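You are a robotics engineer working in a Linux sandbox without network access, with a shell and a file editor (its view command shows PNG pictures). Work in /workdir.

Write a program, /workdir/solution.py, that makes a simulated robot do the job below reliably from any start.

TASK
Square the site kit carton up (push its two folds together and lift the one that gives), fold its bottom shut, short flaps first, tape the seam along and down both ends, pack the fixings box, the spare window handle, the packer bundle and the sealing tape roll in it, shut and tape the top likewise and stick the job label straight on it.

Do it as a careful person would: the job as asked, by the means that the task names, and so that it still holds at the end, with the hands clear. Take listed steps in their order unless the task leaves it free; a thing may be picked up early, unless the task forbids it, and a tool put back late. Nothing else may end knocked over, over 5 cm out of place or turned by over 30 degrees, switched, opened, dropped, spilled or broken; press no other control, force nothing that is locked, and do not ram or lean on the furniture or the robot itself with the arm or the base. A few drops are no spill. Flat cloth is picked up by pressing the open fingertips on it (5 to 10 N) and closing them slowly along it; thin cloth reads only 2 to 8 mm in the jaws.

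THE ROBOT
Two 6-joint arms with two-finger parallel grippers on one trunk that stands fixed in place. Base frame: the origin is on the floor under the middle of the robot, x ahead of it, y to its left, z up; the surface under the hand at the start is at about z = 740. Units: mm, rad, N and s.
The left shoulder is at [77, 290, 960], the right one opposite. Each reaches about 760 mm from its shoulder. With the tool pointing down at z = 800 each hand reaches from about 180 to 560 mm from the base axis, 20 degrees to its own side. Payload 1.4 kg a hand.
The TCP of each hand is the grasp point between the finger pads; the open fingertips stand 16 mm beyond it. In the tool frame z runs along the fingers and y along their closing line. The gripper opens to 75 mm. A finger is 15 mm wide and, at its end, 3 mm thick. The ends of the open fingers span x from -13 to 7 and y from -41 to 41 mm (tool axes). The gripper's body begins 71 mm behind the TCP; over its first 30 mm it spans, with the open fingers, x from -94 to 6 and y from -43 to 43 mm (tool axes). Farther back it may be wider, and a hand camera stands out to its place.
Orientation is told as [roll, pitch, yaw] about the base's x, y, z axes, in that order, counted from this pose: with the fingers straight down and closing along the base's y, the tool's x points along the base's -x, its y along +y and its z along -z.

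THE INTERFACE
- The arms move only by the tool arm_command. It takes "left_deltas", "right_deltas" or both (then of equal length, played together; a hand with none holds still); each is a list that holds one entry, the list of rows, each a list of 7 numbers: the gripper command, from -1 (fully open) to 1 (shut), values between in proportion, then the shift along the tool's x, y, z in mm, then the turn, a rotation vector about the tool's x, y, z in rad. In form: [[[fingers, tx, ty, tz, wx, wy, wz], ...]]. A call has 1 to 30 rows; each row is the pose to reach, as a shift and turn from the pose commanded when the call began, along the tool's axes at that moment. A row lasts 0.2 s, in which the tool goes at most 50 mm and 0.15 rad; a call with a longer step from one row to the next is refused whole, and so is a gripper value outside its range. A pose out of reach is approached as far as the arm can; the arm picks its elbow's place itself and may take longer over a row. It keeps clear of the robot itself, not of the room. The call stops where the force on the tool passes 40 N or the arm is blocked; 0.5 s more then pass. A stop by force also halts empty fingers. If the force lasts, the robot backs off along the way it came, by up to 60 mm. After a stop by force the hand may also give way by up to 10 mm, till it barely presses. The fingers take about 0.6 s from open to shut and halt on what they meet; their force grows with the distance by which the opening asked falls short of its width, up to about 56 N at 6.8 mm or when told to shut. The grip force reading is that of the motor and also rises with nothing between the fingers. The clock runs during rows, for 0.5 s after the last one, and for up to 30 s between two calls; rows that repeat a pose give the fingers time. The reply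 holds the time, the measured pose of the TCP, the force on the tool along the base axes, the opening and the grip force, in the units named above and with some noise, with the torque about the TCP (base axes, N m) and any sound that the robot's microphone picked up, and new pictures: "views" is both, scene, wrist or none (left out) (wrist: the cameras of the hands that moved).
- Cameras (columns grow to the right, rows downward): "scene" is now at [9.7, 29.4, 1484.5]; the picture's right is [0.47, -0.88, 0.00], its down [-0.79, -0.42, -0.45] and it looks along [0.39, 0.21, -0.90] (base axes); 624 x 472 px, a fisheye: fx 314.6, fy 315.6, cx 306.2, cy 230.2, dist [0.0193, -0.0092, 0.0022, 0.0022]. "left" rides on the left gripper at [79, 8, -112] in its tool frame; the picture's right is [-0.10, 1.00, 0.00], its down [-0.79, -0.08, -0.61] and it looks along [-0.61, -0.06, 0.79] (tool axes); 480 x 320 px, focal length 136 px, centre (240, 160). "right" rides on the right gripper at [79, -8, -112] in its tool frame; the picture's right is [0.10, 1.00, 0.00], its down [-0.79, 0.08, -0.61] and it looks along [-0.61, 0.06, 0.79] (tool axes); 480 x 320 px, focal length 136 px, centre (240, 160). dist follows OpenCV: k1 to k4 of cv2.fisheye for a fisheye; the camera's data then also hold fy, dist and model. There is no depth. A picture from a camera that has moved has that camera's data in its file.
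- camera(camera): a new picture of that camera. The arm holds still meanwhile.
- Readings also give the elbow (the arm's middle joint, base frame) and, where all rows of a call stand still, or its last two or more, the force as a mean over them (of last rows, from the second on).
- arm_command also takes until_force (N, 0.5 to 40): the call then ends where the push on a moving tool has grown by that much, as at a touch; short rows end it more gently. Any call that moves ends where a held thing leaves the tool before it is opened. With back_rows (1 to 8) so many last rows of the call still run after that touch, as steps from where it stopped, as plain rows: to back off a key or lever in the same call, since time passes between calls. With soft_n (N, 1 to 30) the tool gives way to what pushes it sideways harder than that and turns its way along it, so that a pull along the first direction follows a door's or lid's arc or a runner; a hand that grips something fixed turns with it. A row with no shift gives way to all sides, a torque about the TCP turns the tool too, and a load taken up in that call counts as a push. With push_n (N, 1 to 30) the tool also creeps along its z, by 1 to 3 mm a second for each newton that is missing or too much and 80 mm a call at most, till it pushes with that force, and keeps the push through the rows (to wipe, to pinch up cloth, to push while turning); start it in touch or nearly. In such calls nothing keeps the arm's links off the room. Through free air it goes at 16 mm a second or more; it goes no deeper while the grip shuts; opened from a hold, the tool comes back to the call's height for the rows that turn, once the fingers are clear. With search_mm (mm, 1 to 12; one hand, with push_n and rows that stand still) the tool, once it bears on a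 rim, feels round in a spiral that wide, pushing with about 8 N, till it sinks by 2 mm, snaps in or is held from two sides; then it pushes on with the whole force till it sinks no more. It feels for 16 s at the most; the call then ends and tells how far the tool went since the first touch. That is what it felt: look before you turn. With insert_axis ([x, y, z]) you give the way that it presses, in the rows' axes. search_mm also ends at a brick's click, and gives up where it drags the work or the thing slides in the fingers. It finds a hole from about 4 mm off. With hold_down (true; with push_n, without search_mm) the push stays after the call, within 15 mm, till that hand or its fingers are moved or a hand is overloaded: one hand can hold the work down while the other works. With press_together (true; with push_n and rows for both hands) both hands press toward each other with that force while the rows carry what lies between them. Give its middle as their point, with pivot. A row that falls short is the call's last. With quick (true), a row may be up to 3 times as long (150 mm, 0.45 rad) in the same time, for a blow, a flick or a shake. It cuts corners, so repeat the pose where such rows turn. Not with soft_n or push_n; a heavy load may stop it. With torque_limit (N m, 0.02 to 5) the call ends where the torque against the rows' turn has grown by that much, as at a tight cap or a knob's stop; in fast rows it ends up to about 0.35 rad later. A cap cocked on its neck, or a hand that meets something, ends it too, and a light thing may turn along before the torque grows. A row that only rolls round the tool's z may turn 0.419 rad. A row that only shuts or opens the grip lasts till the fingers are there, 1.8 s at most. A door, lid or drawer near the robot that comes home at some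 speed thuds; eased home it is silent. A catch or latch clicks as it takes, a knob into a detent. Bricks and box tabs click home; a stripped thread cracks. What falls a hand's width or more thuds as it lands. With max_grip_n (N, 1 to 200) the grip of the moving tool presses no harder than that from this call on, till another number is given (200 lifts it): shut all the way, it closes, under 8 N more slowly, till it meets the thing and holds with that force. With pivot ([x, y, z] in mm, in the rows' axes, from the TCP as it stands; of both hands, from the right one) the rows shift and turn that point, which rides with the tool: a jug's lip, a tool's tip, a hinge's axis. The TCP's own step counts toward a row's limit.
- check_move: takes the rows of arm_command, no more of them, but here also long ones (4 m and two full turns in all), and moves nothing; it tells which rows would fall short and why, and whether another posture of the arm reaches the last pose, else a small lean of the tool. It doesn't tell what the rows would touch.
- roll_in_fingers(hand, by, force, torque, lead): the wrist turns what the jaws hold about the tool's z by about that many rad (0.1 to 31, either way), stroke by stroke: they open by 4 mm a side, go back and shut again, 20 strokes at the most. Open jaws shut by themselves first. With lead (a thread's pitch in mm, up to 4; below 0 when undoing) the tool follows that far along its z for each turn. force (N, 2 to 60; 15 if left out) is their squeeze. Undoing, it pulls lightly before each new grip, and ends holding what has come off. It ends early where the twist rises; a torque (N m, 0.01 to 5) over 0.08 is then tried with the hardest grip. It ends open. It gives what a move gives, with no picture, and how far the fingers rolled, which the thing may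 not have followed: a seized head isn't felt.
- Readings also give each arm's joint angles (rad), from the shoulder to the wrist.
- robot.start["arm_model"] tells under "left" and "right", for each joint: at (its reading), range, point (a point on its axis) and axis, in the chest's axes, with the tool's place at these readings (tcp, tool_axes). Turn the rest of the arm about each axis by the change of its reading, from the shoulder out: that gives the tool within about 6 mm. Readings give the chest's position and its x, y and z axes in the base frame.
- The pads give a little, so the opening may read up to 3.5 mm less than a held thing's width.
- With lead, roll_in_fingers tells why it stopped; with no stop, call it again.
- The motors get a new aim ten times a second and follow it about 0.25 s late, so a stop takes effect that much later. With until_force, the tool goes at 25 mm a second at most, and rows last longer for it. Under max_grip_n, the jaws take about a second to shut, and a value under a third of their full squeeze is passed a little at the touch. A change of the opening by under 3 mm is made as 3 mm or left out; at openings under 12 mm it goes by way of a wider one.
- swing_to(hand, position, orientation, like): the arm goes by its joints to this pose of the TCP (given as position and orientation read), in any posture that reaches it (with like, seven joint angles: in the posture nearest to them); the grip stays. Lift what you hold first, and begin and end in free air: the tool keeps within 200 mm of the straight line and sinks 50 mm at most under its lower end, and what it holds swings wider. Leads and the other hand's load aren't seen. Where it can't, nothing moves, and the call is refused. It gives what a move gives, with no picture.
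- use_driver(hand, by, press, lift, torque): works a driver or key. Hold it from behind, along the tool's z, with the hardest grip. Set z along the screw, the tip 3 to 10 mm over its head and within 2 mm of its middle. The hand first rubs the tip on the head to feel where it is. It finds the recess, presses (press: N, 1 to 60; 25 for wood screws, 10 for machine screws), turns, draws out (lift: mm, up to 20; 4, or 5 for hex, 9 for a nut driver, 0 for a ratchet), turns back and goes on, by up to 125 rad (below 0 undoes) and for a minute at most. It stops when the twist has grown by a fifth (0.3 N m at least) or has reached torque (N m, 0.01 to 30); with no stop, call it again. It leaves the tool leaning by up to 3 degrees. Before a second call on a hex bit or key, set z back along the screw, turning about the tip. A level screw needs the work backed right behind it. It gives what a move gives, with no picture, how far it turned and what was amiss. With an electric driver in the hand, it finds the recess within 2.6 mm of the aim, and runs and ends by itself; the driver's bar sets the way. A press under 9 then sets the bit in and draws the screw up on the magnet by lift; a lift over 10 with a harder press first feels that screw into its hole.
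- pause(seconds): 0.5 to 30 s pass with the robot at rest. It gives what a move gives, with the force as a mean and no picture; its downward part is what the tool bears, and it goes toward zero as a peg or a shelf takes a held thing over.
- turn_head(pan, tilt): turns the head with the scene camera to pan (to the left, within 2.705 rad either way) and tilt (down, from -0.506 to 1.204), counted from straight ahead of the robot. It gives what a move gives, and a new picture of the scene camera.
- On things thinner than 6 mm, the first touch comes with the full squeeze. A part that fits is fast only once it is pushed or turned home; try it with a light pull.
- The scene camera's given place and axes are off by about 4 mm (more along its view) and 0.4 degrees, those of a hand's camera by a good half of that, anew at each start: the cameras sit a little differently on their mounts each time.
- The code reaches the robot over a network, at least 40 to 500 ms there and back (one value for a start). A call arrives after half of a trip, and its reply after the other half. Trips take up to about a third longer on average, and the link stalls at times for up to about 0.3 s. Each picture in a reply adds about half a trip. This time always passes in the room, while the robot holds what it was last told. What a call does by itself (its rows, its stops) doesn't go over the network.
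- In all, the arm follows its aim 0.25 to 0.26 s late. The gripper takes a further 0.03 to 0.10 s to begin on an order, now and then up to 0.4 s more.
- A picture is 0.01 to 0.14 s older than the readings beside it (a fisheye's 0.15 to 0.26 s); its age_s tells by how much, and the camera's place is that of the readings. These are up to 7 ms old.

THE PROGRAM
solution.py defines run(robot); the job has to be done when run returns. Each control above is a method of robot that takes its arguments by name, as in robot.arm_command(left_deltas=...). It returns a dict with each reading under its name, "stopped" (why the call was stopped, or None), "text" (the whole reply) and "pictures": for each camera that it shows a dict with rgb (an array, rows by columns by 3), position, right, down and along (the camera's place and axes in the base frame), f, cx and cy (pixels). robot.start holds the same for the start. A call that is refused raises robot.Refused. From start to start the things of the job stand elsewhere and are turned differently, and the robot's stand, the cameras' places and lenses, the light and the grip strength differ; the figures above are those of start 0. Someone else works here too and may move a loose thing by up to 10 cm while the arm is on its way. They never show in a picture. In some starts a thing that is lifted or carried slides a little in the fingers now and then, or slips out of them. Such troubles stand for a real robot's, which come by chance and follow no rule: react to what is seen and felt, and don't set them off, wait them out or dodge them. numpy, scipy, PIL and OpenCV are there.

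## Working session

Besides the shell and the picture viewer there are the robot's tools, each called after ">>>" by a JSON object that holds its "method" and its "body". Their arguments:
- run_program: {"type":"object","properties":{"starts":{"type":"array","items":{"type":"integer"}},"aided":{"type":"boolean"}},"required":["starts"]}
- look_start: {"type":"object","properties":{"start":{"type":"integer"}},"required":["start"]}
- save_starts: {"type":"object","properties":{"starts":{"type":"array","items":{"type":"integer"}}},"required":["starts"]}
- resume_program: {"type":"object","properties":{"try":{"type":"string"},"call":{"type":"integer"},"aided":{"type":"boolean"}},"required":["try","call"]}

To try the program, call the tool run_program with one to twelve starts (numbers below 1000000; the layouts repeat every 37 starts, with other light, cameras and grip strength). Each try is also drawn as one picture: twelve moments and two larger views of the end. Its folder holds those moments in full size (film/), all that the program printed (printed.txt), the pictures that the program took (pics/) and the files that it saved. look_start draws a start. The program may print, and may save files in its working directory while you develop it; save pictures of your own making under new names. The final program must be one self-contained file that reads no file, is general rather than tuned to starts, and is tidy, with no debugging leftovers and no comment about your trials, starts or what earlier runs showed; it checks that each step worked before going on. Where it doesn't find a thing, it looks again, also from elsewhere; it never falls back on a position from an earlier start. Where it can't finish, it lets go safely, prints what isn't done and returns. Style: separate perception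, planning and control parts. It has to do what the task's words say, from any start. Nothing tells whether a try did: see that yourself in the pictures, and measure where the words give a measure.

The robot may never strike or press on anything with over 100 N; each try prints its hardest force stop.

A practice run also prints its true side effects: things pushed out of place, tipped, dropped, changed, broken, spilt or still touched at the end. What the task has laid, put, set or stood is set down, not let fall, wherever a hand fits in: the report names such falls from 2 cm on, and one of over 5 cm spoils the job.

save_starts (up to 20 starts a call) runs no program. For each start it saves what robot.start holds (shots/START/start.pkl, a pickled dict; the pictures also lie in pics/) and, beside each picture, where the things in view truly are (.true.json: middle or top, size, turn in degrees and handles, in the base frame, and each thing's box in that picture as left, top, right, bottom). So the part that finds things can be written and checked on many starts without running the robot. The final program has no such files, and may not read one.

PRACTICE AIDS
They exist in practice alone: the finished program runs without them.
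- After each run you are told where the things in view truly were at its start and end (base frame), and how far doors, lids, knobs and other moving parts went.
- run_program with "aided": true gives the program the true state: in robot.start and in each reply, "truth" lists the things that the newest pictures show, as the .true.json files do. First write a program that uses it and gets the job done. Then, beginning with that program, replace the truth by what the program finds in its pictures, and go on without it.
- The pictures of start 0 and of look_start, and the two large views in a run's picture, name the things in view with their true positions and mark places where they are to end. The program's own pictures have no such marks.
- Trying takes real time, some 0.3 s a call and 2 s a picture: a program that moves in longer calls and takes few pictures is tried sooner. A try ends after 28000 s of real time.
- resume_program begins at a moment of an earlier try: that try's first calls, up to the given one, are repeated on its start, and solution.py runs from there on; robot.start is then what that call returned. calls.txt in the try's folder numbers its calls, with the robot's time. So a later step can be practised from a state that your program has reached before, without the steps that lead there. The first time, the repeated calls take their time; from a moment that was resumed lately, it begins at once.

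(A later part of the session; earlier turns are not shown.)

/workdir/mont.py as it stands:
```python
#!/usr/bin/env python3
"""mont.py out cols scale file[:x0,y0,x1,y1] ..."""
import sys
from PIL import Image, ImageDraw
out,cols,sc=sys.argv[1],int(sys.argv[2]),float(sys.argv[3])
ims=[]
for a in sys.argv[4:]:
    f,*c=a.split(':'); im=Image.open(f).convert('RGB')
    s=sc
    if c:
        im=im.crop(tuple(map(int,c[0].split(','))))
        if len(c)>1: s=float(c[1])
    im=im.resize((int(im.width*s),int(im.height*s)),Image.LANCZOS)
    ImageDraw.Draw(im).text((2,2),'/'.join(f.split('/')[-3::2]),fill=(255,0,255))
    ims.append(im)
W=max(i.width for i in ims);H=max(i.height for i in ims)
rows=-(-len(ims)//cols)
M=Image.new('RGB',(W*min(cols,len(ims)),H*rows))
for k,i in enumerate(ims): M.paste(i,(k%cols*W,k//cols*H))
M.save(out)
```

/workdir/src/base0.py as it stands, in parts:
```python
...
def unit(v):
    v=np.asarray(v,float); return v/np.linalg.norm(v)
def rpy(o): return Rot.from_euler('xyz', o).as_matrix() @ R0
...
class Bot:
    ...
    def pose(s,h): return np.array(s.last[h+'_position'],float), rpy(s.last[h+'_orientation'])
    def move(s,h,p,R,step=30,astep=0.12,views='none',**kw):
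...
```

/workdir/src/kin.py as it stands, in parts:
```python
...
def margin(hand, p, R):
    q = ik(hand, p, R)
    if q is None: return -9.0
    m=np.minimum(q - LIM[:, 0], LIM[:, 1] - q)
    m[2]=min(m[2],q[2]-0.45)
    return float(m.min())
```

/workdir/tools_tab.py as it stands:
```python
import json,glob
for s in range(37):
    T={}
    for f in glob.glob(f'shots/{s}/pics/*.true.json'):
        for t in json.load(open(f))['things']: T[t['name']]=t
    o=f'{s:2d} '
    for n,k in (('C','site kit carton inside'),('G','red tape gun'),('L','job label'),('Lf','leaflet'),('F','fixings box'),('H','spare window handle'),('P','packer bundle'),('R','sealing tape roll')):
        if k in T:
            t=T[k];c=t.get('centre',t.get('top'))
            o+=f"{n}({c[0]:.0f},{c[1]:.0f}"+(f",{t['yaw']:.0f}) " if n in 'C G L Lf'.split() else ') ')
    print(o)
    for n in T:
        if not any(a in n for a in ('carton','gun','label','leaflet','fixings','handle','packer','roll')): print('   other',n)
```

View /workdir/tmp/m.png

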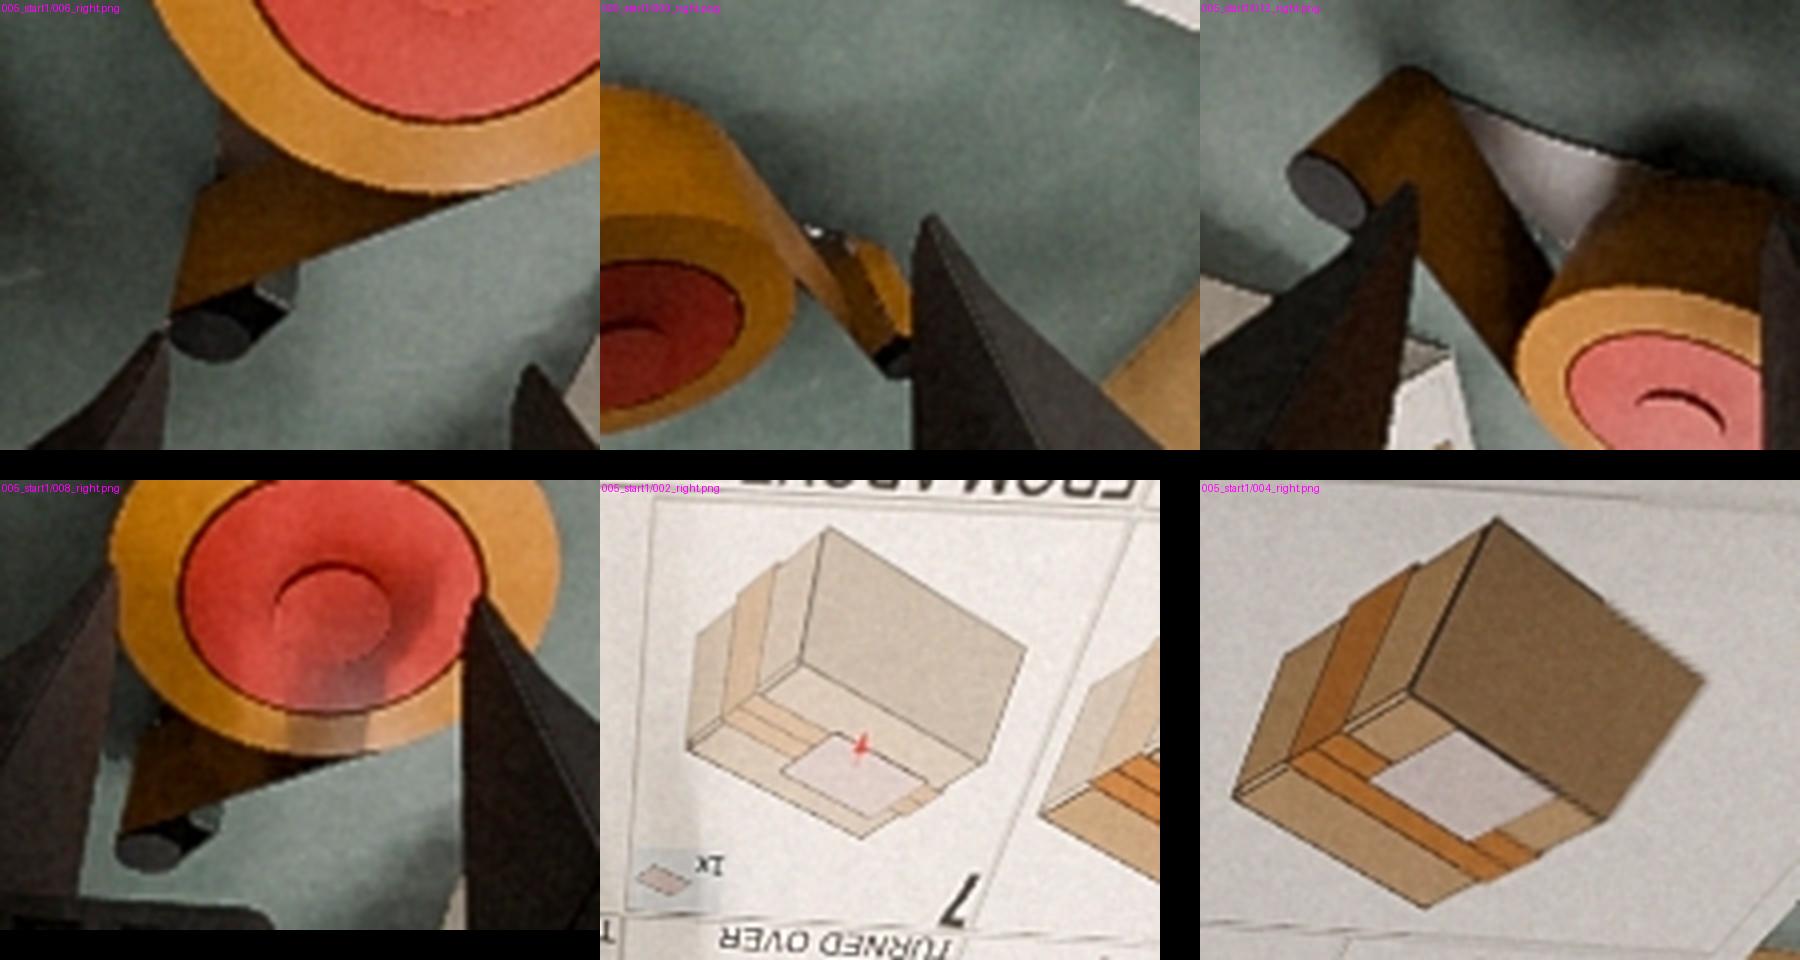

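```bash
cd /workdir
cat src/kin.py src/base0.py > solution.py; cat >> solution.py <<'E'
def frame(z, xh):
    z=unit(z); x=unit(np.array(xh,float)-np.dot(xh,z)*z); return np.array([x,np.cross(z,x),z]).T
def go(b,h,p,R,**kw):
    m=margin(h,p,R); print(h,np.round(p),'margin',round(m,2))
    if m>-0.05: return b.move(h,p,R,**kw)
def grip(b,h,g,n=3,**kw):
    b.g[h]=g; b.last=b.r.arm_command(**{h+'_deltas':[[[g,0,0,0,0,0,0]]*n]},**kw); return b.last
LOG=[]
def snap(b,c):
    r=b.r.camera(camera=c); LOG.append(r); pickle.dump(LOG,open('log.pkl','wb'))
def run(robot):
    b=Bot(robot)
    b.move('left',[300,420,1000],rpy([0,0,0.3]))
    go(b,'right',[380,-150,1050],rpy([0,-0.6,0.5]))
    robot.turn_head(pan=0,tilt=0.8)
    z=unit([0.1,1,0.1])
    for xh in ([0.7,0,-0.7],[0.7,0,0.7],[-0.7,0,-0.7]):
        go(b,'right',[290,80,1210],frame(z,xh)); snap(b,'scene')
    grip(b,'right',1); snap(b,'scene'); snap(b,'right'); grip(b,'right',-1); snap(b,'right')
    go(b,'right',[380,-150,1050],rpy([0,-0.6,0.5]))
    go(b,'right',[400,-480,900],rpy([0,0,0]))
    R=rpy([0,0,np.radians(14)])
    hp=np.array([405,-491,769])+35*np.array([0.97,0.24,0])
    go(b,'right',hp+[0,0,80],R); snap(b,'right')
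    print(go(b,'right',hp+[0,0,-3],R,step=10)['text']); snap(b,'right')
    print(grip(b,'right',1,5)['text']); snap(b,'right')
    print(go(b,'right',hp+[0,0,150],R,step=10)['text']); snap(b,'right')
    for t in b.last['truth']:
        if 'gun' in t['name']: print(t)
    R2=frame([1,0.3,0],[0,0,-1])
    go(b,'right',[450,-300,1000],rpy([0,-0.7,0.2]))
    snap(b,'scene')
    go(b,'right',[430,-200,1150],frame([0.7,0.3,-0.5],[0,-1,0]))
    snap(b,'scene'); snap(b,'right')
    for t in LOG[-2]['truth']:
        if 'gun' in t['name']: print(t)
E
```

```text
(no output)
```

>>> {"method": "run_program", "body": {"starts": [1], "aided": true}}

```text
start 1: the program ran to its end; ended at 38 s after 28 calls; force stops 0; side effects: site gun is still touched; picture: runs/006_start1/film.png
truly, at the start (base frame, mm): fixings box middle [315.0, 66.0, 756.0], turned 29.0 degrees; site kit carton inside top [439.0, -61.0, 818.0], turned -103.0 degrees; spare window handle middle [502.0, 311.0, 749.0], turned 83.0 degrees; packer bundle middle [262.0, 224.0, 752.0], turned 74.0 degrees; sealing tape roll middle [438.0, 157.0, 750.0], turned 148.0 degrees; job label middle [602.0, 171.0, 815.0], turned -109.0 degrees; site kit carton front bottom flap middle [396.0, -51.0, 742.0], turned to 0.0 degrees (shut 90.0, open 0.0); site kit carton back bottom flap middle [362.0, -196.0, 751.0], turned to 0.0 degrees (shut 90.0, open 0.0); site kit carton left bottom flap middle [408.0, -17.0, 748.0], turned to 0.0 degrees (shut 90.0, open 0.0); site kit carton back wall middle [446.0, -216.0, 751.0], turned to 178.0 degrees (shut 90.0, open 0.0); site kit carton left wall middle [488.0, -36.0, 748.0], turned to 2.0 degrees (shut 90.0, open 0.0); site kit carton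 left top flap middle [569.0, -55.0, 748.0], turned to 0.0 degrees (shut 90.0, open 0.0); site kit carton back top flap middle [530.0, -236.0, 751.0], turned to 0.0 degrees (shut 90.0, open 0.0); label feeder middle [627.0, 163.0, 777.0], turned -109.0 degrees; leaflet middle [733.0, -158.0, 873.0], turned -88.0 degrees
truly, at the end (base frame, mm): fixings box middle [315.0, 66.0, 756.0], turned 29.0 degrees; site kit carton inside top [439.0, -61.0, 818.0], turned -103.0 degrees; spare window handle middle [502.0, 311.0, 749.0], turned 83.0 degrees; packer bundle middle [262.0, 224.0, 752.0], turned 74.0 degrees; sealing tape roll middle [438.0, 157.0, 750.0], turned 148.0 degrees; job label middle [602.0, 171.0, 815.0], turned -109.0 degrees; red tape gun middle [399.0, -150.0, 1109.0], turned 101.0 degrees; site kit carton back wall middle [446.0, -216.0, 751.0], turned to 178.0 degrees (shut 90.0, open 0.0); site kit carton back bottom flap middle [362.0, -196.0, 751.0], turned to 0.0 degrees (shut 90.0, open 0.0); site kit carton back top flap middle [530.0, -236.0, 751.0], turned to 0.0 degrees (shut 90.0, open 0.0); site kit carton front bottom flap middle [396.0, -51.0, 742.0], turned to 0.0 degrees (shut 90.0, open 0.0); site kit carton left wall middle [488.0, -36.0, 748.0], turned to 2.0 degrees (shut 90.0, open 0.0); site kit carton left bottom flap middle [408.0, -17.0, 748.0], turned to 0.0 degrees (shut 90.0, open 0.0); site kit carton front top flap middle [564.0, -90.0, 742.0], turned to 0.0 degrees (shut 90.0, open 0.0); site kit carton left top flap middle [569.0, -55.0, 748.0], turned to 0.0 degrees (shut 90.0, open 0.0); leaflet middle [733.0, -158.0, 873.0], turned -88.0 degrees
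truly, parts that move: site kit carton front bottom flap turns from 90 (shut) to 0 (open) degrees: 0 at the start, 0 to 0 on the way, 0 at the end; site kit carton back bottom flap turns from 90 (shut) to 0 (open) degrees: 0 at the start, 0 to 0 on the way, 0 at the end; site kit carton left bottom flap turns from 90 (shut) to 0 (open) degrees: 0 at the start, 0 to 0 on the way, 0 at the end; site kit carton back wall turns from 90 (shut) to 0 (open) degrees: 178 at the start, 178 to 178 on the way, 178 at the end; site kit carton left wall turns from 90 (shut) to 0 (open) degrees: 2 at the start, 2 to 2 on the way, 2 at the end; site kit carton left top flap turns from 90 (shut) to 0 (open) degrees: 0 at the start, 0 to 0 on the way, 0 at the end; site kit carton back top flap turns from 90 (shut) to 0 (open) degrees: 0 at the start, 0 to 0 on the way, 0 at the end; site kit carton right wall turns from 90 (shut) to 0 (open) degrees: 2 at the start, 2 to 2 on the way, 2 at the end
]
right_opening: 74.9
right_gripper_force: 0.0
right_joint angles: [-0.389, 0.899, 0.0, 1.361, 0.871, 1.567, -0.621]
right_elbow: [269.9, -385.8, 1124.1]
right joints allow a turn about the tool's z of: [2.793, -1.396]
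chest position: [0.2, 0.2, 960.1]
chest axes: [[1.0, 0.0, 0.0], [0.0, 1.0, 0.0], [0.0, 0.0, 1.0]]
head pan, tilt: [-0.002, 0.801]
clock: 28.5
left_position: [301.0, 419.5, 999.1]
left_orientation: [0.013, -0.012, 0.302]
left_force: [-0.9, -0.5, -1.7]
left_mean force: [-1.27, -0.8, -0.74]
left_torque: [0.08, 0.0, -0.01]
left_opening: 75.0
left_gripper_force: 0.0
left_joint angles: [-0.433, 0.143, 0.0, 1.593, 1.391, 1.581, -0.131]
left_elbow: [111.9, 324.0, 1221.0]
right_position: [440.1, -483.1, 773.3]
right_orientation: [-0.005, -0.011, 0.241]
right_force: [-0.6, -0.3, 2.4]
right_mean force: [0.12, -0.49, 1.6]
right_torque: [0.19, -0.26, 0.0]
right_opening: 21.9
right_gripper_force: 55.4
right_joint angles: [-0.387, 0.901, 0.0, 1.363, 0.867, 1.567, -0.63]
right_elbow: [269.9, -385.8, 1124.1]
right joints allow a turn about the tool's z of: [2.793, -1.396]
chest position: [0.2, 0.2, 960.1]
chest axes: [[1.0, 0.0, 0.0], [0.0, 1.0, 0.0], [0.0, 0.0, 1.0]]
head pan, tilt: [-0.002, 0.801]
right [ 439. -483.  919.] margin 0.17
clock: 32.4
left_position: [301.1, 419.5, 999.2]
left_orientation: [0.013, -0.012, 0.302]
left_force: [-1.0, -0.7, -0.5]
left_torque: [0.04, -0.02, 0.02]
left_opening: 75.0
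left_gripper_force: 0.2
left_joint angles: [-0.433, 0.143, 0.0, 1.593, 1.391, 1.581, -0.131]
left_elbow: [113.0, 324.0, 1220.9]
right_position: [430.4, -479.5, 896.2]
right_orientation: [0.039, 0.053, 0.24]
right_force: [-0.4, -0.2, -5.5]
right_torque: [-0.17, 0.29, -0.03]
right_opening: 21.9
right_gripper_force: 55.9
right_joint angles: [-0.387, 0.803, 0.0, 1.045, 1.358, 1.571, -0.627]
right_elbow: [253.9, -378.9, 1143.0]
right joints allow a turn about the tool's z of: [2.793, -1.396]
chest position: [0.3, 0.1, 960.1]
chest axes: [[1.0, 0.0, -0.0001], [0.0, 1.0, 0.0001], [0.0001, -0.0001, 1.0]]
head pan, tilt: [-0.002, 0.801]
{'name': 'red tape gun', 'centre': [486.0, -449.0, 887.0], 'size': [307.0, 125.0, 58.0], 'yaw': 12.0, 'tilt': 4, 'foot_top_z': [846.0, 928.0], 'handles': [[398.0, -486.0, 893.0]]}
right [ 450 -300 1000] margin 0.93
right [ 430 -200 1150] margin 0.69
{'name': 'red tape gun', 'centre': [399.0, -151.0, 1109.0], 'size': [307.0, 125.0, 58.0], 'yaw': 101.0, 'tilt': 49, 'foot_top_z': [1019.0, 1198.0], 'handles': [[429.0, -241.0, 1107.0]]}
```

```bash
cd /workdir; P=runs/006_start1/pics; ls runs/006_start1 $P | grep -v json | tr '\n' ' '; ./mont.py tmp/m.png 4 0.8 $(ls $P/*.png | grep -v 000_ | tail -n +2)
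```

```text
runs/006_start1: calls.txt film film.png log.pkl pics printed.txt solution.py  runs/006_start1/pics: 000_left.png 000_right.png 000_scene.png 003_scene.png 005_scene.png 006_scene.png 008_scene.png 010_scene.png 011_right.png 013_right.png 018_right.png 020_right.png 023_right.png 025_right.png 028_scene.png 030_scene.png 031_right.png 
```

View /workdir/tmp/m.png

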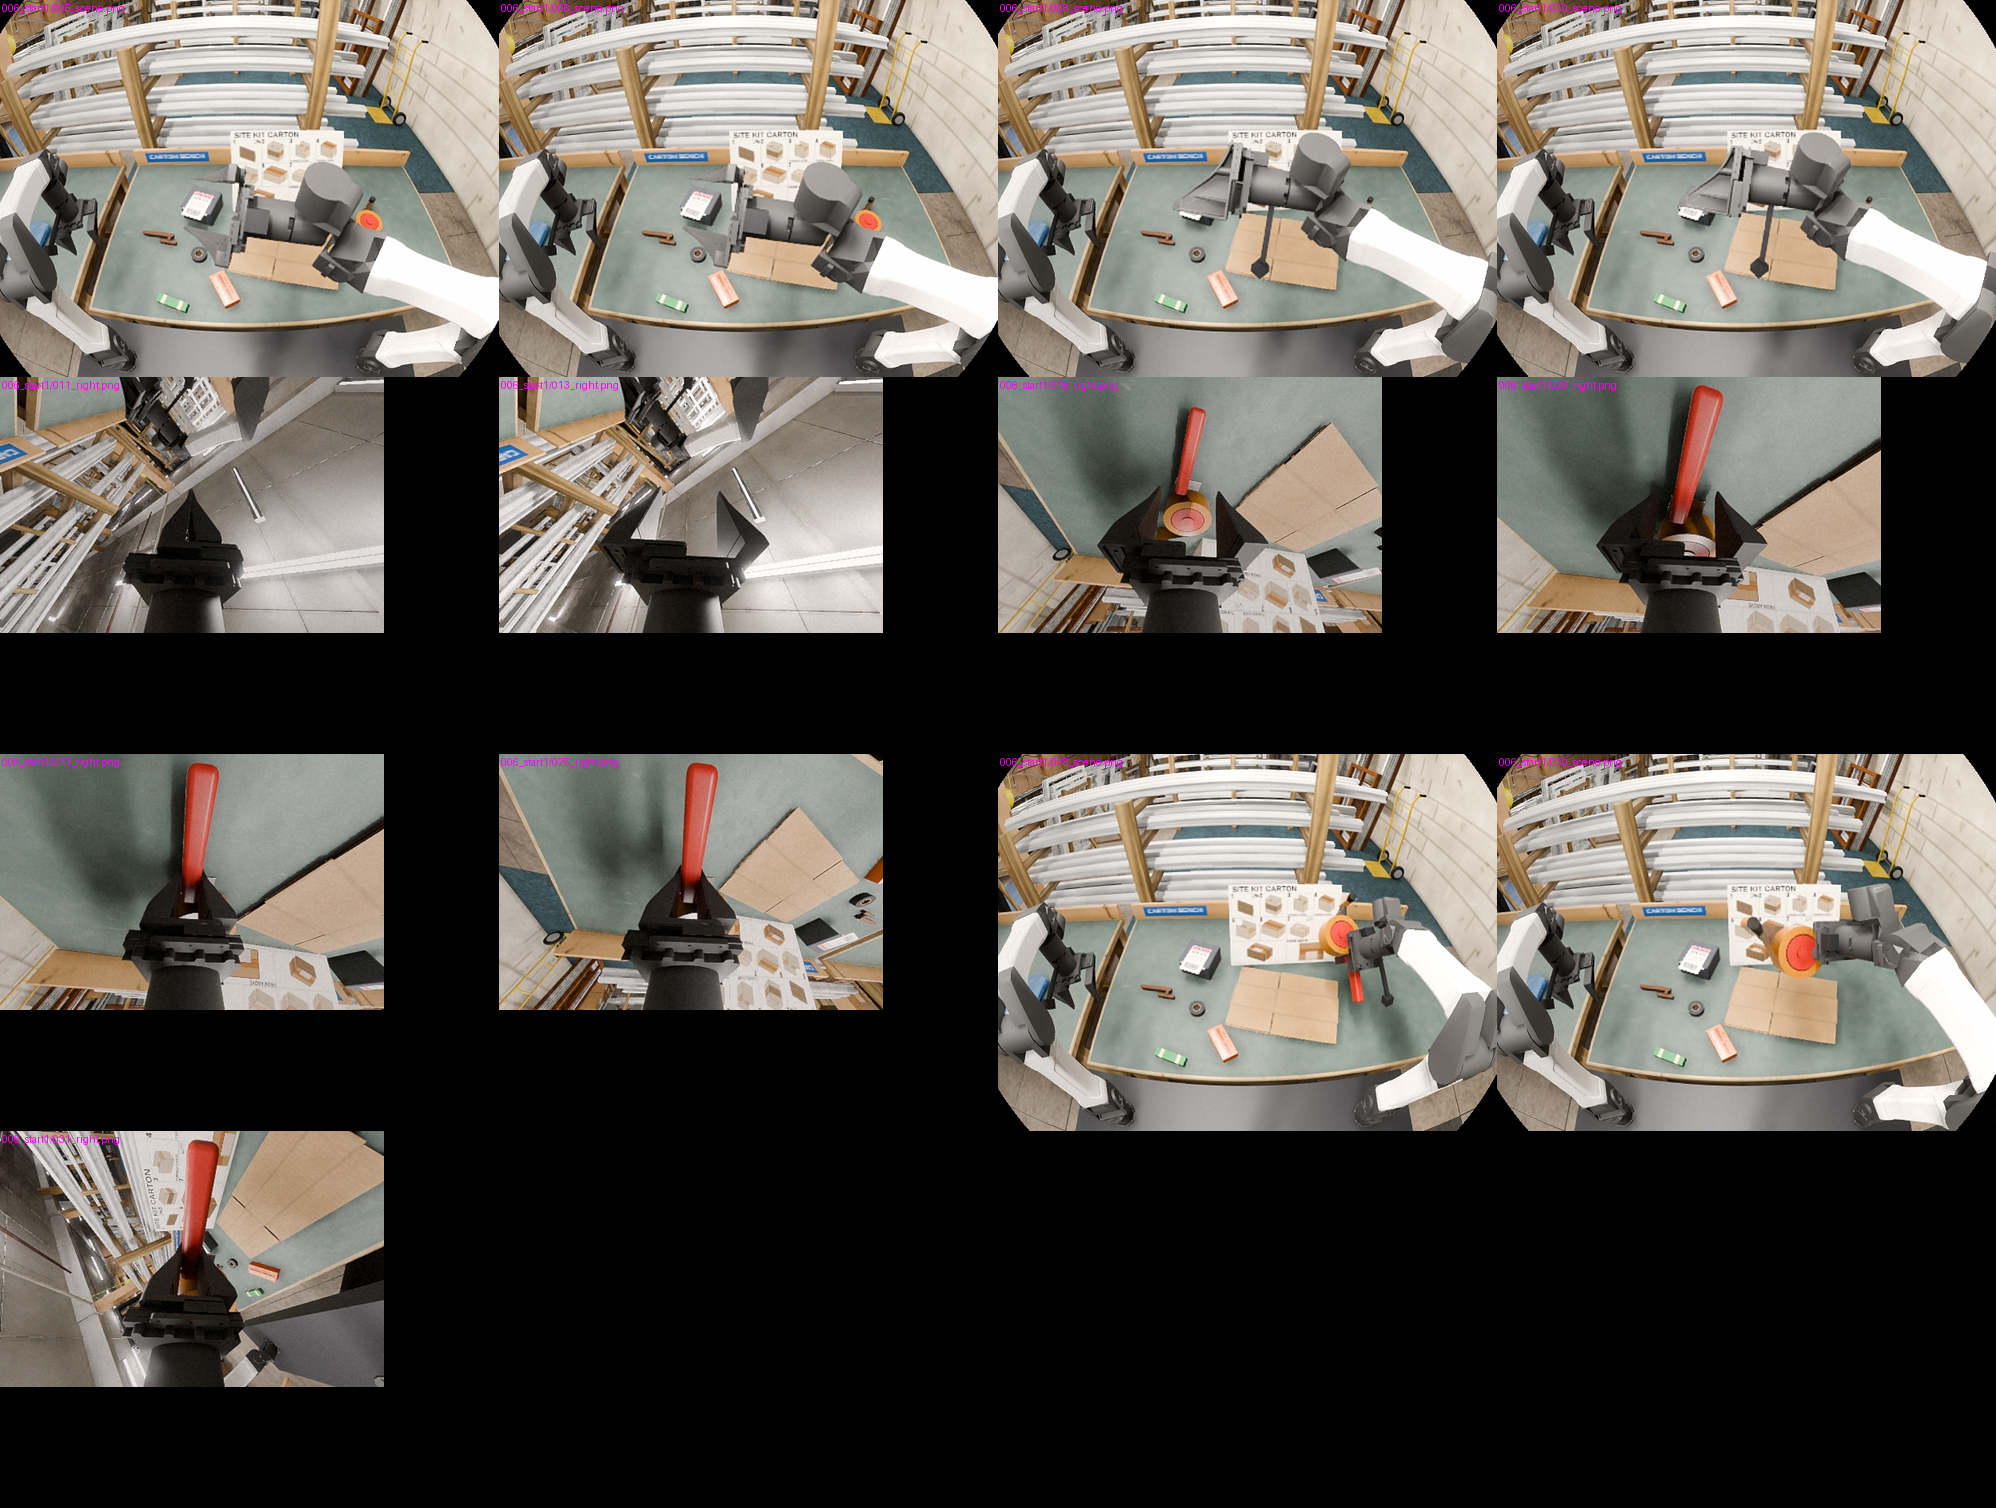

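```bash
cd /workdir; cat > src/cam.py <<'E'
import numpy as np, cv2
class Cam:
    def __init__(s,d):
        s.d=d; s.rgb=d.get('rgb'); s.p=np.array(d['position'],float)
        s.R=np.array([d['right'],d['down'],d['along']],float).T
        s.f=np.array([d['f'],d.get('fy',d['f'])]); s.c=np.array([d['cx'],d['cy']]); s.k=np.array(d['dist']) if d.get('model')=='fisheye' else None
    def proj(s,P):
        q=(np.asarray(P,float)-s.p)@s.R
        if s.k is None: return q[...,:2]/np.maximum(q[...,2:],1e-3)*s.f+s.c
        r=np.maximum(np.linalg.norm(q[...,:2],axis=-1),1e-9); t=np.arctan2(r,q[...,2]); t2=t*t
        td=t*(1+t2*(s.k[0]+t2*(s.k[1]+t2*(s.k[2]+t2*s.k[3]))))
        return q[...,:2]*(td/r)[...,None]*s.f+s.c
    def ray(s,uv):
        m=(np.asarray(uv,float)-s.c)/s.f
        if s.k is None: d=np.concatenate([m,np.ones(m.shape[:-1]+(1,))],-1)
        else:
            td=np.maximum(np.linalg.norm(m,axis=-1),1e-9); t=td.copy()
            for _ in range(6):
                t2=t*t; t=td/(1+t2*(s.k[0]+t2*(s.k[1]+t2*(s.k[2]+t2*s.k[3]))))
            d=np.concatenate([m*(np.sin(t)/td)[...,None],np.cos(t)[...,None]],-1)
        d=d@s.R.T
        return d/np.linalg.norm(d,axis=-1,keepdims=True)
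    def hit(s,uv,z):
        d=s.ray(uv); return s.p+d*((z-s.p[2])/d[...,2:])
    def plane(s,o,ex,ey,xr,yr,res):
        X,Y=np.meshgrid(np.arange(*xr,res),np.arange(*yr,res))
        uv=s.proj(np.array(o)+X[...,None]*np.array(ex)+Y[...,None]*np.array(ey)).astype(np.float32)
        return cv2.remap(s.rgb,uv[...,0],uv[...,1],cv2.INTER_CUBIC)
def grid(im,xr,yr,res,step=20):
    im=im.copy()
    for x in range(int(np.ceil(xr[0]/step))*step,int(xr[1]),step):
        u=int((x-xr[0])/res); o=im.copy(); cv2.line(o,(u,0),(u,im.shape[0]),(255,255,0) if x else (255,0,0),1); im=cv2.addWeighted(o,.35,im,.65,0); cv2.putText(im,str(x),(u+1,10),0,.33,(255,0,255),1)
    for y in range(int(np.ceil(yr[0]/step))*step,int(yr[1]),step):
        u=int((y-yr[0])/res); o=im.copy(); cv2.line(o,(0,u),(im.shape[1],u),(255,255,0) if y else (255,0,0),1); im=cv2.addWeighted(o,.35,im,.65,0); cv2.putText(im,str(y),(1,u-1),0,.33,(255,0,255),1)
    return im
E
python3 - <<'E'
import sys;sys.path.insert(0,'src')
from cam import *; from base0 import *
L=pickle.load(open('runs/006_start1/log.pkl','rb'))
out=[]
for i,ax,off in ((0,1,-20),(3,0,0)):
    r=L[i]; C=Cam(r['pictures']['scene']); p=np.array(r['right_position']); R=rpy(r['right_orientation'])
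    print((C.p-p)@R)
    xr=(-280,50);yr=(-140,130)
    out.append(grid(C.plane(p+off*R[:,1-ax],R[:,2],R[:,ax],xr,yr,0.4),xr,yr,0.4))
Image.fromarray(np.hstack(out)).save('tmp/m.png')
E
```

```text
Traceback (most recent call last):
  File "<stdin>", line 6, in <module>
KeyError: 'right_position'
```

View /workdir/tmp/m.png

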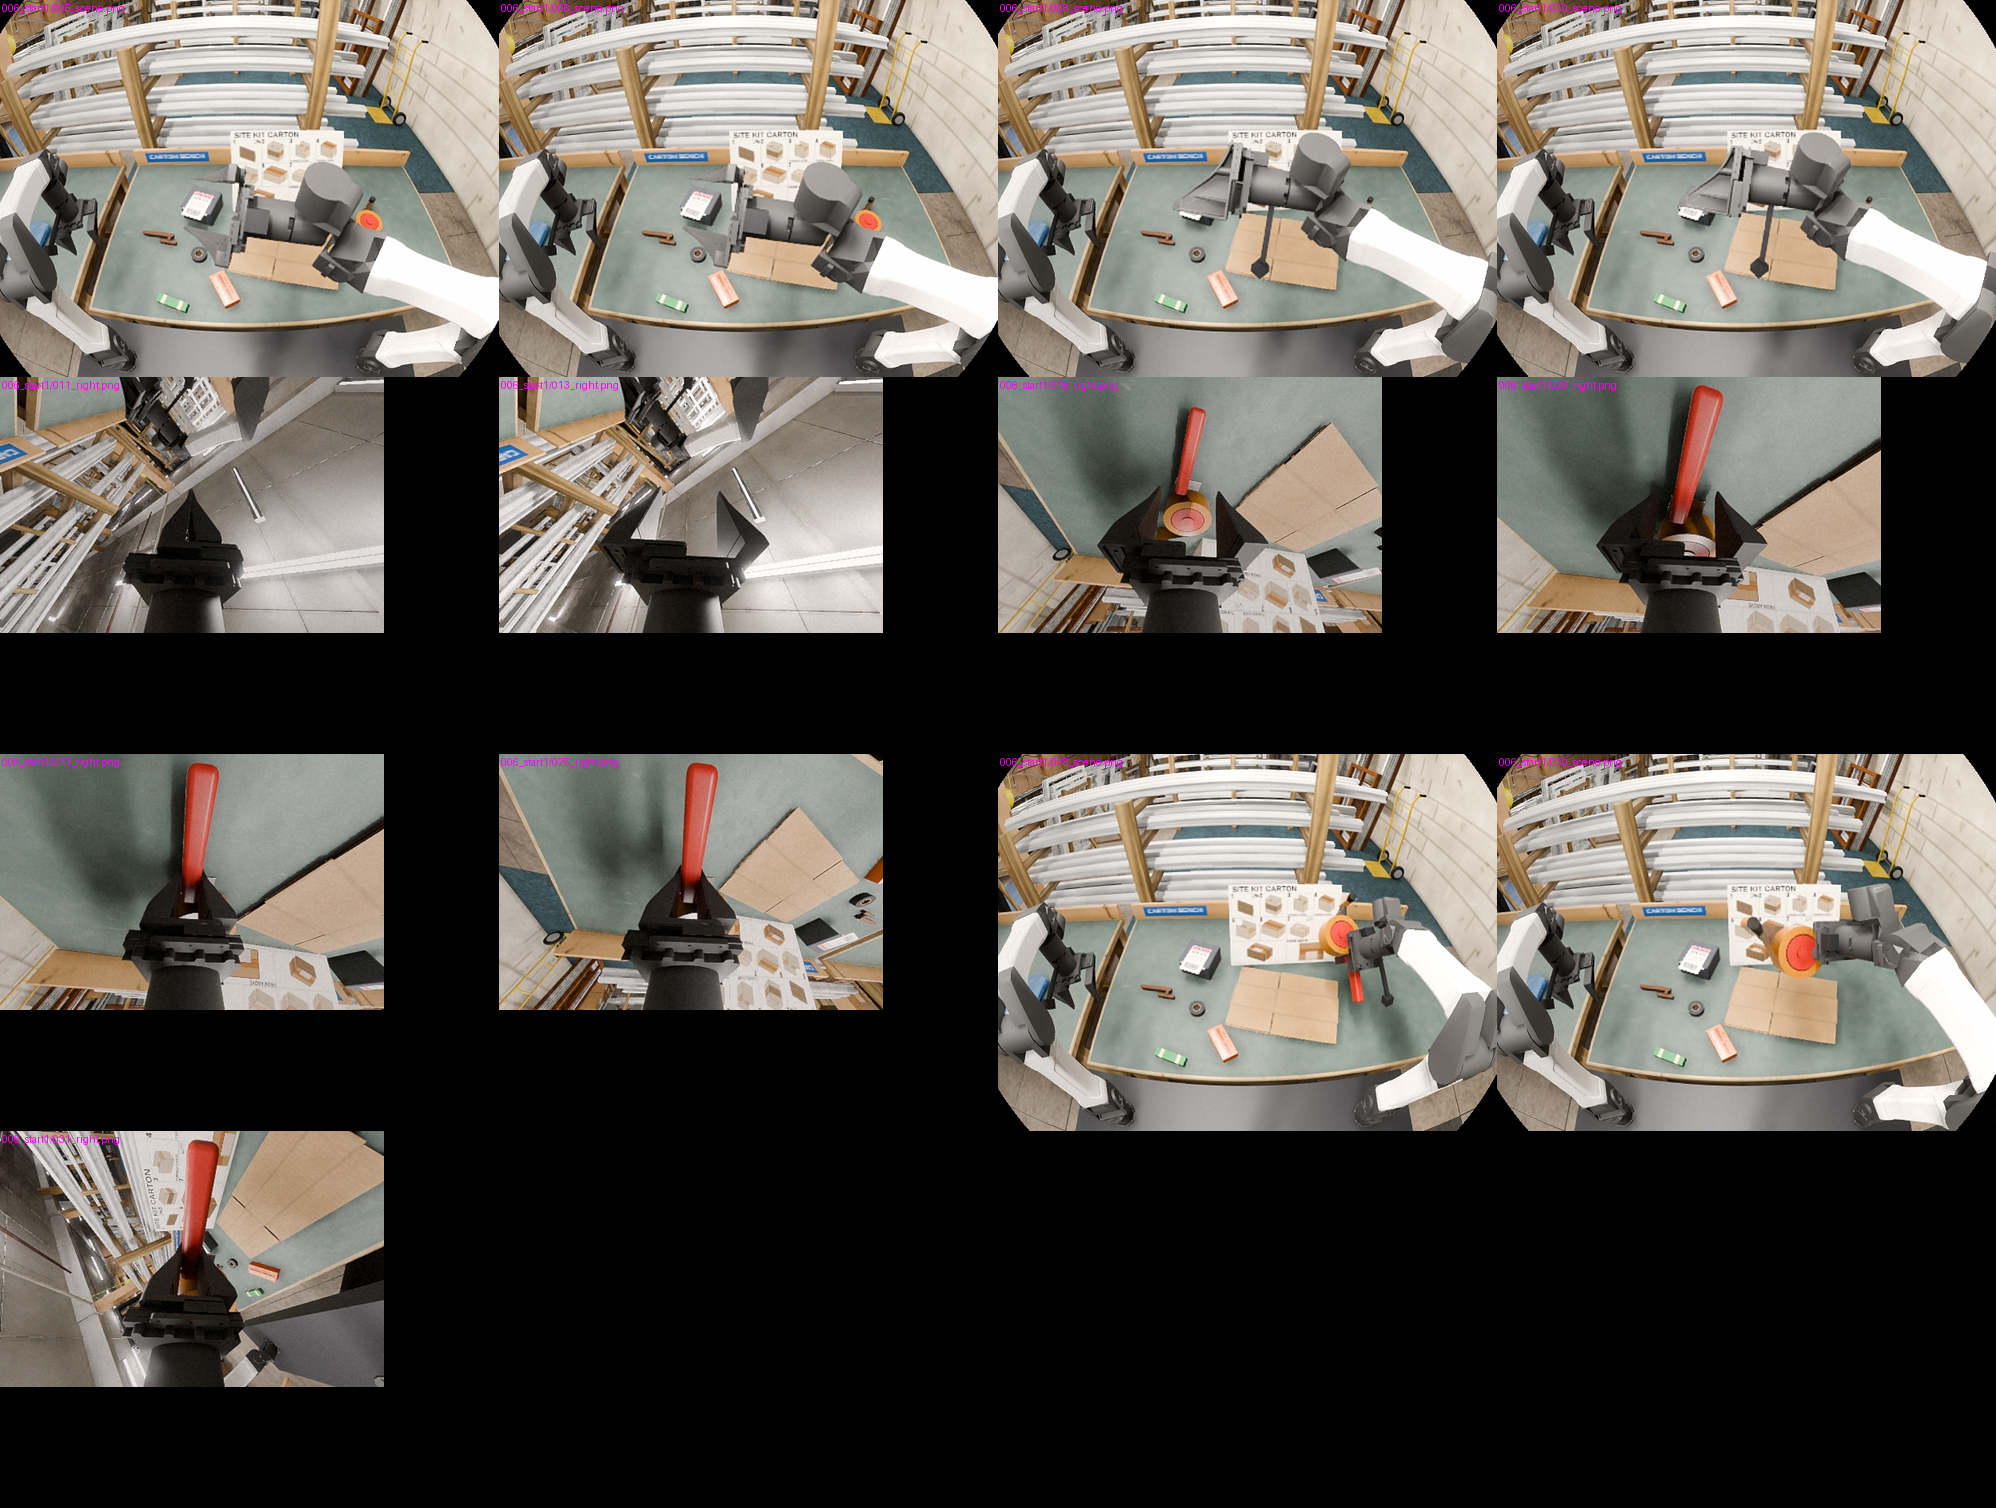

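```bash
cd /workdir; rm -f tmp/m.png; python3 - <<'E'
import sys;sys.path.insert(0,'src')
from cam import *; from base0 import *
def frame(z, xh):
    z=unit(z); x=unit(np.array(xh,float)-np.dot(xh,z)*z); return np.array([x,np.cross(z,x),z]).T
L=pickle.load(open('runs/006_start1/log.pkl','rb'))
print(L[0].keys())
np.set_printoptions(precision=4)
for s in (0,1):
 d=pickle.load(open(f'shots/{s}/start.pkl','rb'))
 for h in ('left','right'):
  C=Cam(d['pictures'][h]); R=np.array(d['arm_model'][h]['tool_axes']).T; p=np.array(d[h+'_position'])
  pc,Rc=(C.p-p)@R,R.T@C.R; print(h,pc,Rc.T.ravel())
out=[]
for i,ax,off in ((0,1,-20),(3,0,0)):
    r=L[i]; C=Cam(r['pictures']['scene'])
    if i==0: p=np.array([290,80,1210.]);R=frame([0.1,1,0.1],[0.7,0,-0.7])
    else:
        W=Cam(L[4]['pictures']['right']); R=W.R@Rc.T; p=W.p-R@pc
    print((C.p-p)@R)
    xr=(-260,40);yr=(-130,130)
    out.append(grid(C.plane(p+off*R[:,1-ax],R[:,2],R[:,ax],xr,yr,0.45),xr,yr,0.45))
Image.fromarray(np.hstack(out)).save('tmp/m.png')
E
```

```text
dict_keys(['stopped', 'text', 'taken', 'truth', 'pictures'])
left [  78.1532    5.9207 -112.9325] [-0.0963  0.9954 -0.0011 -0.787  -0.0768 -0.6122 -0.6094 -0.058   0.7906]
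right [  79.5693   -8.1423 -111.9096] [ 0.0988  0.995  -0.001  -0.7867  0.0775 -0.6123 -0.6093  0.0612  0.7906]
left [  81.0202    8.1508 -112.874 ] [-0.0976  0.9952 -0.0012 -0.7876 -0.0779 -0.6113 -0.6084 -0.0587  0.7913]
right [  79.335    -7.9545 -111.9503] [ 0.0975  0.9953 -0.0011 -0.7875  0.0764 -0.6116 -0.6086  0.0605  0.7912]
[-389.8987  -40.7622  -75.1324]
[-43.682  387.1339 -73.072 ]
```

View /workdir/tmp/m.png

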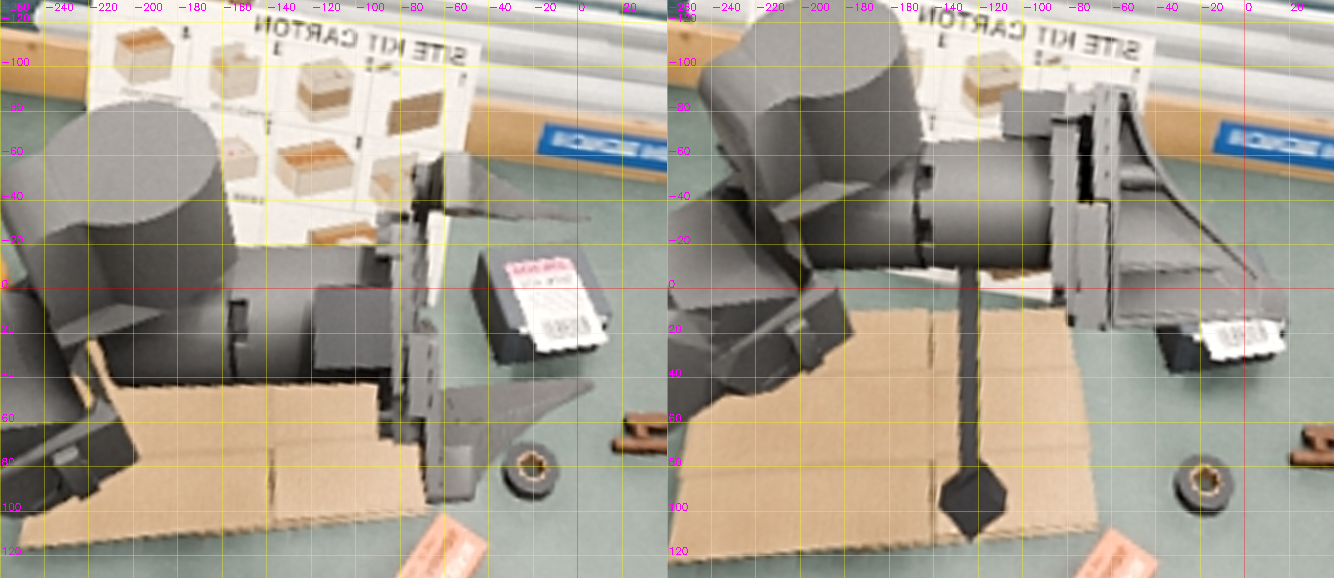

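```bash
cd /workdir
cat > src/base0.py <<'E'
import numpy as np, pickle
from scipy.spatial.transform import Rotation as Rot
np.set_printoptions(precision=2, suppress=True, linewidth=160)
R0 = np.diag([-1.0, 1.0, -1.0])
UP=np.array([0,0,1.0])
def unit(v):
    v=np.asarray(v,float); return v/np.linalg.norm(v)
def rpy(o): return Rot.from_euler('xyz', o).as_matrix() @ R0
def to_rpy(R): return Rot.from_matrix(R @ R0.T).as_euler('xyz')
def rv(R): return Rot.from_matrix(R).as_rotvec()
def rot(v): return Rot.from_rotvec(v).as_matrix()
def frame(z, xh):
    z=unit(z); x=unit(np.array(xh,float)-np.dot(xh,z)*z); return np.array([x,np.cross(z,x),z]).T
def framey(z, yh):
    z=unit(z); y=unit(np.array(yh,float)-np.dot(yh,z)*z); return np.array([np.cross(y,z),y,z]).T
rad=np.radians
class Bot:
    def __init__(s, robot):
        s.r=robot; s.last=robot.start; s.log=[]; s.n=0; s.T={}
        s.cmd={h:(np.array(s.last[h+'_position'],float), rpy(s.last[h+'_orientation'])) for h in ('left','right')}
        s.g={h:1-s.last[h+'_opening']/37.5 for h in ('left','right')}
        s.note(s.last)
    def note(s,r):
        for t in r.get('truth') or []: s.T[t['name'].replace('site kit carton ','')]=t
    def pose(s,h): return np.array(s.last[h+'_position'],float), rpy(s.last[h+'_orientation'])
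    def go(s,step=30,astep=0.12,left=None,right=None,hold=0,**kw):
        ways={h:(w if isinstance(w,list) else [w]) for h,w in (('left',left),('right',right)) if w is not None}
        N=max(len(w) for w in ways.values()); cur=dict(s.cmd); seq=[]
        for k in range(N):
            tg={h:w[min(k,len(w)-1)] for h,w in ways.items()}
            n=1
            for h,(p,R) in tg.items():
                n=max(n,int(np.ceil(np.linalg.norm(p-cur[h][0])/step)),int(np.ceil(np.linalg.norm(rv(cur[h][1].T@R))/astep)))
            for i in range(1,n+1):
                seq.append({h:(cur[h][0]+(np.array(p,float)-cur[h][0])*i/n,cur[h][1]@rot(rv(cur[h][1].T@R)*i/n)) for h,(p,R) in tg.items()})
            cur.update(seq[-1])
        seq+=[seq[-1]]*hold
        for h in ways:
            m=min(margin(h,*e[h]) for e in seq)
            if m<0.0: print('   !margin',h,round(m,2),seq[-1][h][0])
        while seq:
            part,seq=seq[:30],seq[30:]
            a={}
            for h in ways:
                pc,Rc=s.cmd[h]
                a[h+'_deltas']=[[[float(x) for x in (s.g[h],*(Rc.T@(e[h][0]-pc)),*rv(Rc.T@e[h][1]))] for e in part]]
            s.last=s.r.arm_command(**a,**kw); s.n+=1
            s.cmd.update(part[-1])
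            if s.last['stopped']: print('STOP',s.last['stopped']); break
        return s.last
    def grip(s,n=3,left=None,right=None,**kw):
        a={}
        for h,w in (('left',left),('right',right)):
            if w is not None:
                s.g[h]=float(np.clip(1-w/37.5,-1,1)); a[h+'_deltas']=[[[s.g[h],0,0,0,0,0,0]]*n]
        s.last=s.r.arm_command(**a,**kw); s.n+=1; return s.last
    def snap(s,c='scene',tag=''):
        r=s.r.camera(camera=c); s.note(r); s.n+=1
        s.log.append(dict(tag=tag,cam=c,pic=r['pictures'][c],truth=r.get('truth'),last={k:v for k,v in s.last.items() if k!='pictures'},cmd=dict(s.cmd)))
        pickle.dump(s.log,open('log.pkl','wb'))
        o=''
        for t in r.get('truth') or []:
            n=t['name'].replace('site kit carton ','')
            if 'now' in t: o+=' %s=%d'%(''.join(w[0] for w in n.split()),t['now'])
            if n=='inside': o+=' in%s/%d'%(np.array(t['top']),t['yaw'])
        print('#%d %s [%s]%s'%(s.n,tag,c,o))
        return r
    def st(s,tag=''):
        o='#%d %s'%(s.n,tag)
        for h in ('left','right'):
            p,R=s.pose(h); o+=' | %s p%s d%s F%s o%.0f'%(h[0],p.round(),(p-s.cmd[h][0]).round(),np.round(s.last[h+'_force'],0),s.last[h+'_opening'])
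        print(o.replace('. ',' ').replace('.]',']').replace('  ',' '), s.last.get('sound',''))
E
cat > exp.py <<'E'
def run(robot):
    b=Bot(robot)
    t=b.T['inside']; a=rad(t['yaw']); ex=np.array([np.cos(a),np.sin(a),0]); ey=np.cross(UP,ex)
    o=np.array(t['top'])*[1,1,0]+42*ey+740*UP    # front wall centre; ex to the right, ey away
    A=o-110*ex; B=o+110*ex; C=B+150*ex
    robot.turn_head(pan=-0.2,tilt=1.0)
    tl=rad(30)
    RL=framey(-UP*np.cos(tl)+ex*np.sin(tl)+0.25*ey,-ex); RR=framey(-UP*np.cos(tl)-ex*np.sin(tl)+0.25*ey,-ex)
    tip=np.array([-3,0,16.])
    L=lambda p:(p-RL@tip,RL); Rr=lambda p:(p-RR@tip,RR)
    b.g['left']=b.g['right']=1
    b.go(left=L(A-25*ex+50*UP),right=Rr(C+25*ex+50*UP)); b.st('above')
    b.go(left=L(A-25*ex-3*UP),right=Rr(C+25*ex-3*UP),step=10); b.st('down'); b.snap('left'); b.snap('right')
    for d in (0,10,20,30):
        b.go(left=L(A+d*ex-3*UP),right=Rr(C-d*ex-3*UP),step=10); b.st('push%d'%d); b.snap()
    for th in (5,10,20,35,50,70,90,105):
        d=np.interp(th,[0,10,35,90],[30,30,15,5])
        c=B+(150-d)*(ex*np.cos(rad(th))+UP*np.sin(rad(th)))
        b.go(left=L(A+d*ex-3*UP),right=Rr(c),step=8); b.st('th%d'%th); b.snap()
    for th in (90,70,50):
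        c=B+140*(ex*np.cos(rad(th))+UP*np.sin(rad(th)))
        b.go(right=Rr(c),step=8); b.st('th%d'%th); b.snap()
    b.go(right=Rr(c+100*ex+50*UP),step=15); b.snap()
    robot.pause(seconds=10); b.snap()
E
cat > mk.sh <<'E'
#!/bin/sh
cat src/kin.py src/base0.py ${1:-exp.py} > solution.py
E
chmod +x mk.sh; ./mk.sh
```

```text
(no output)
```

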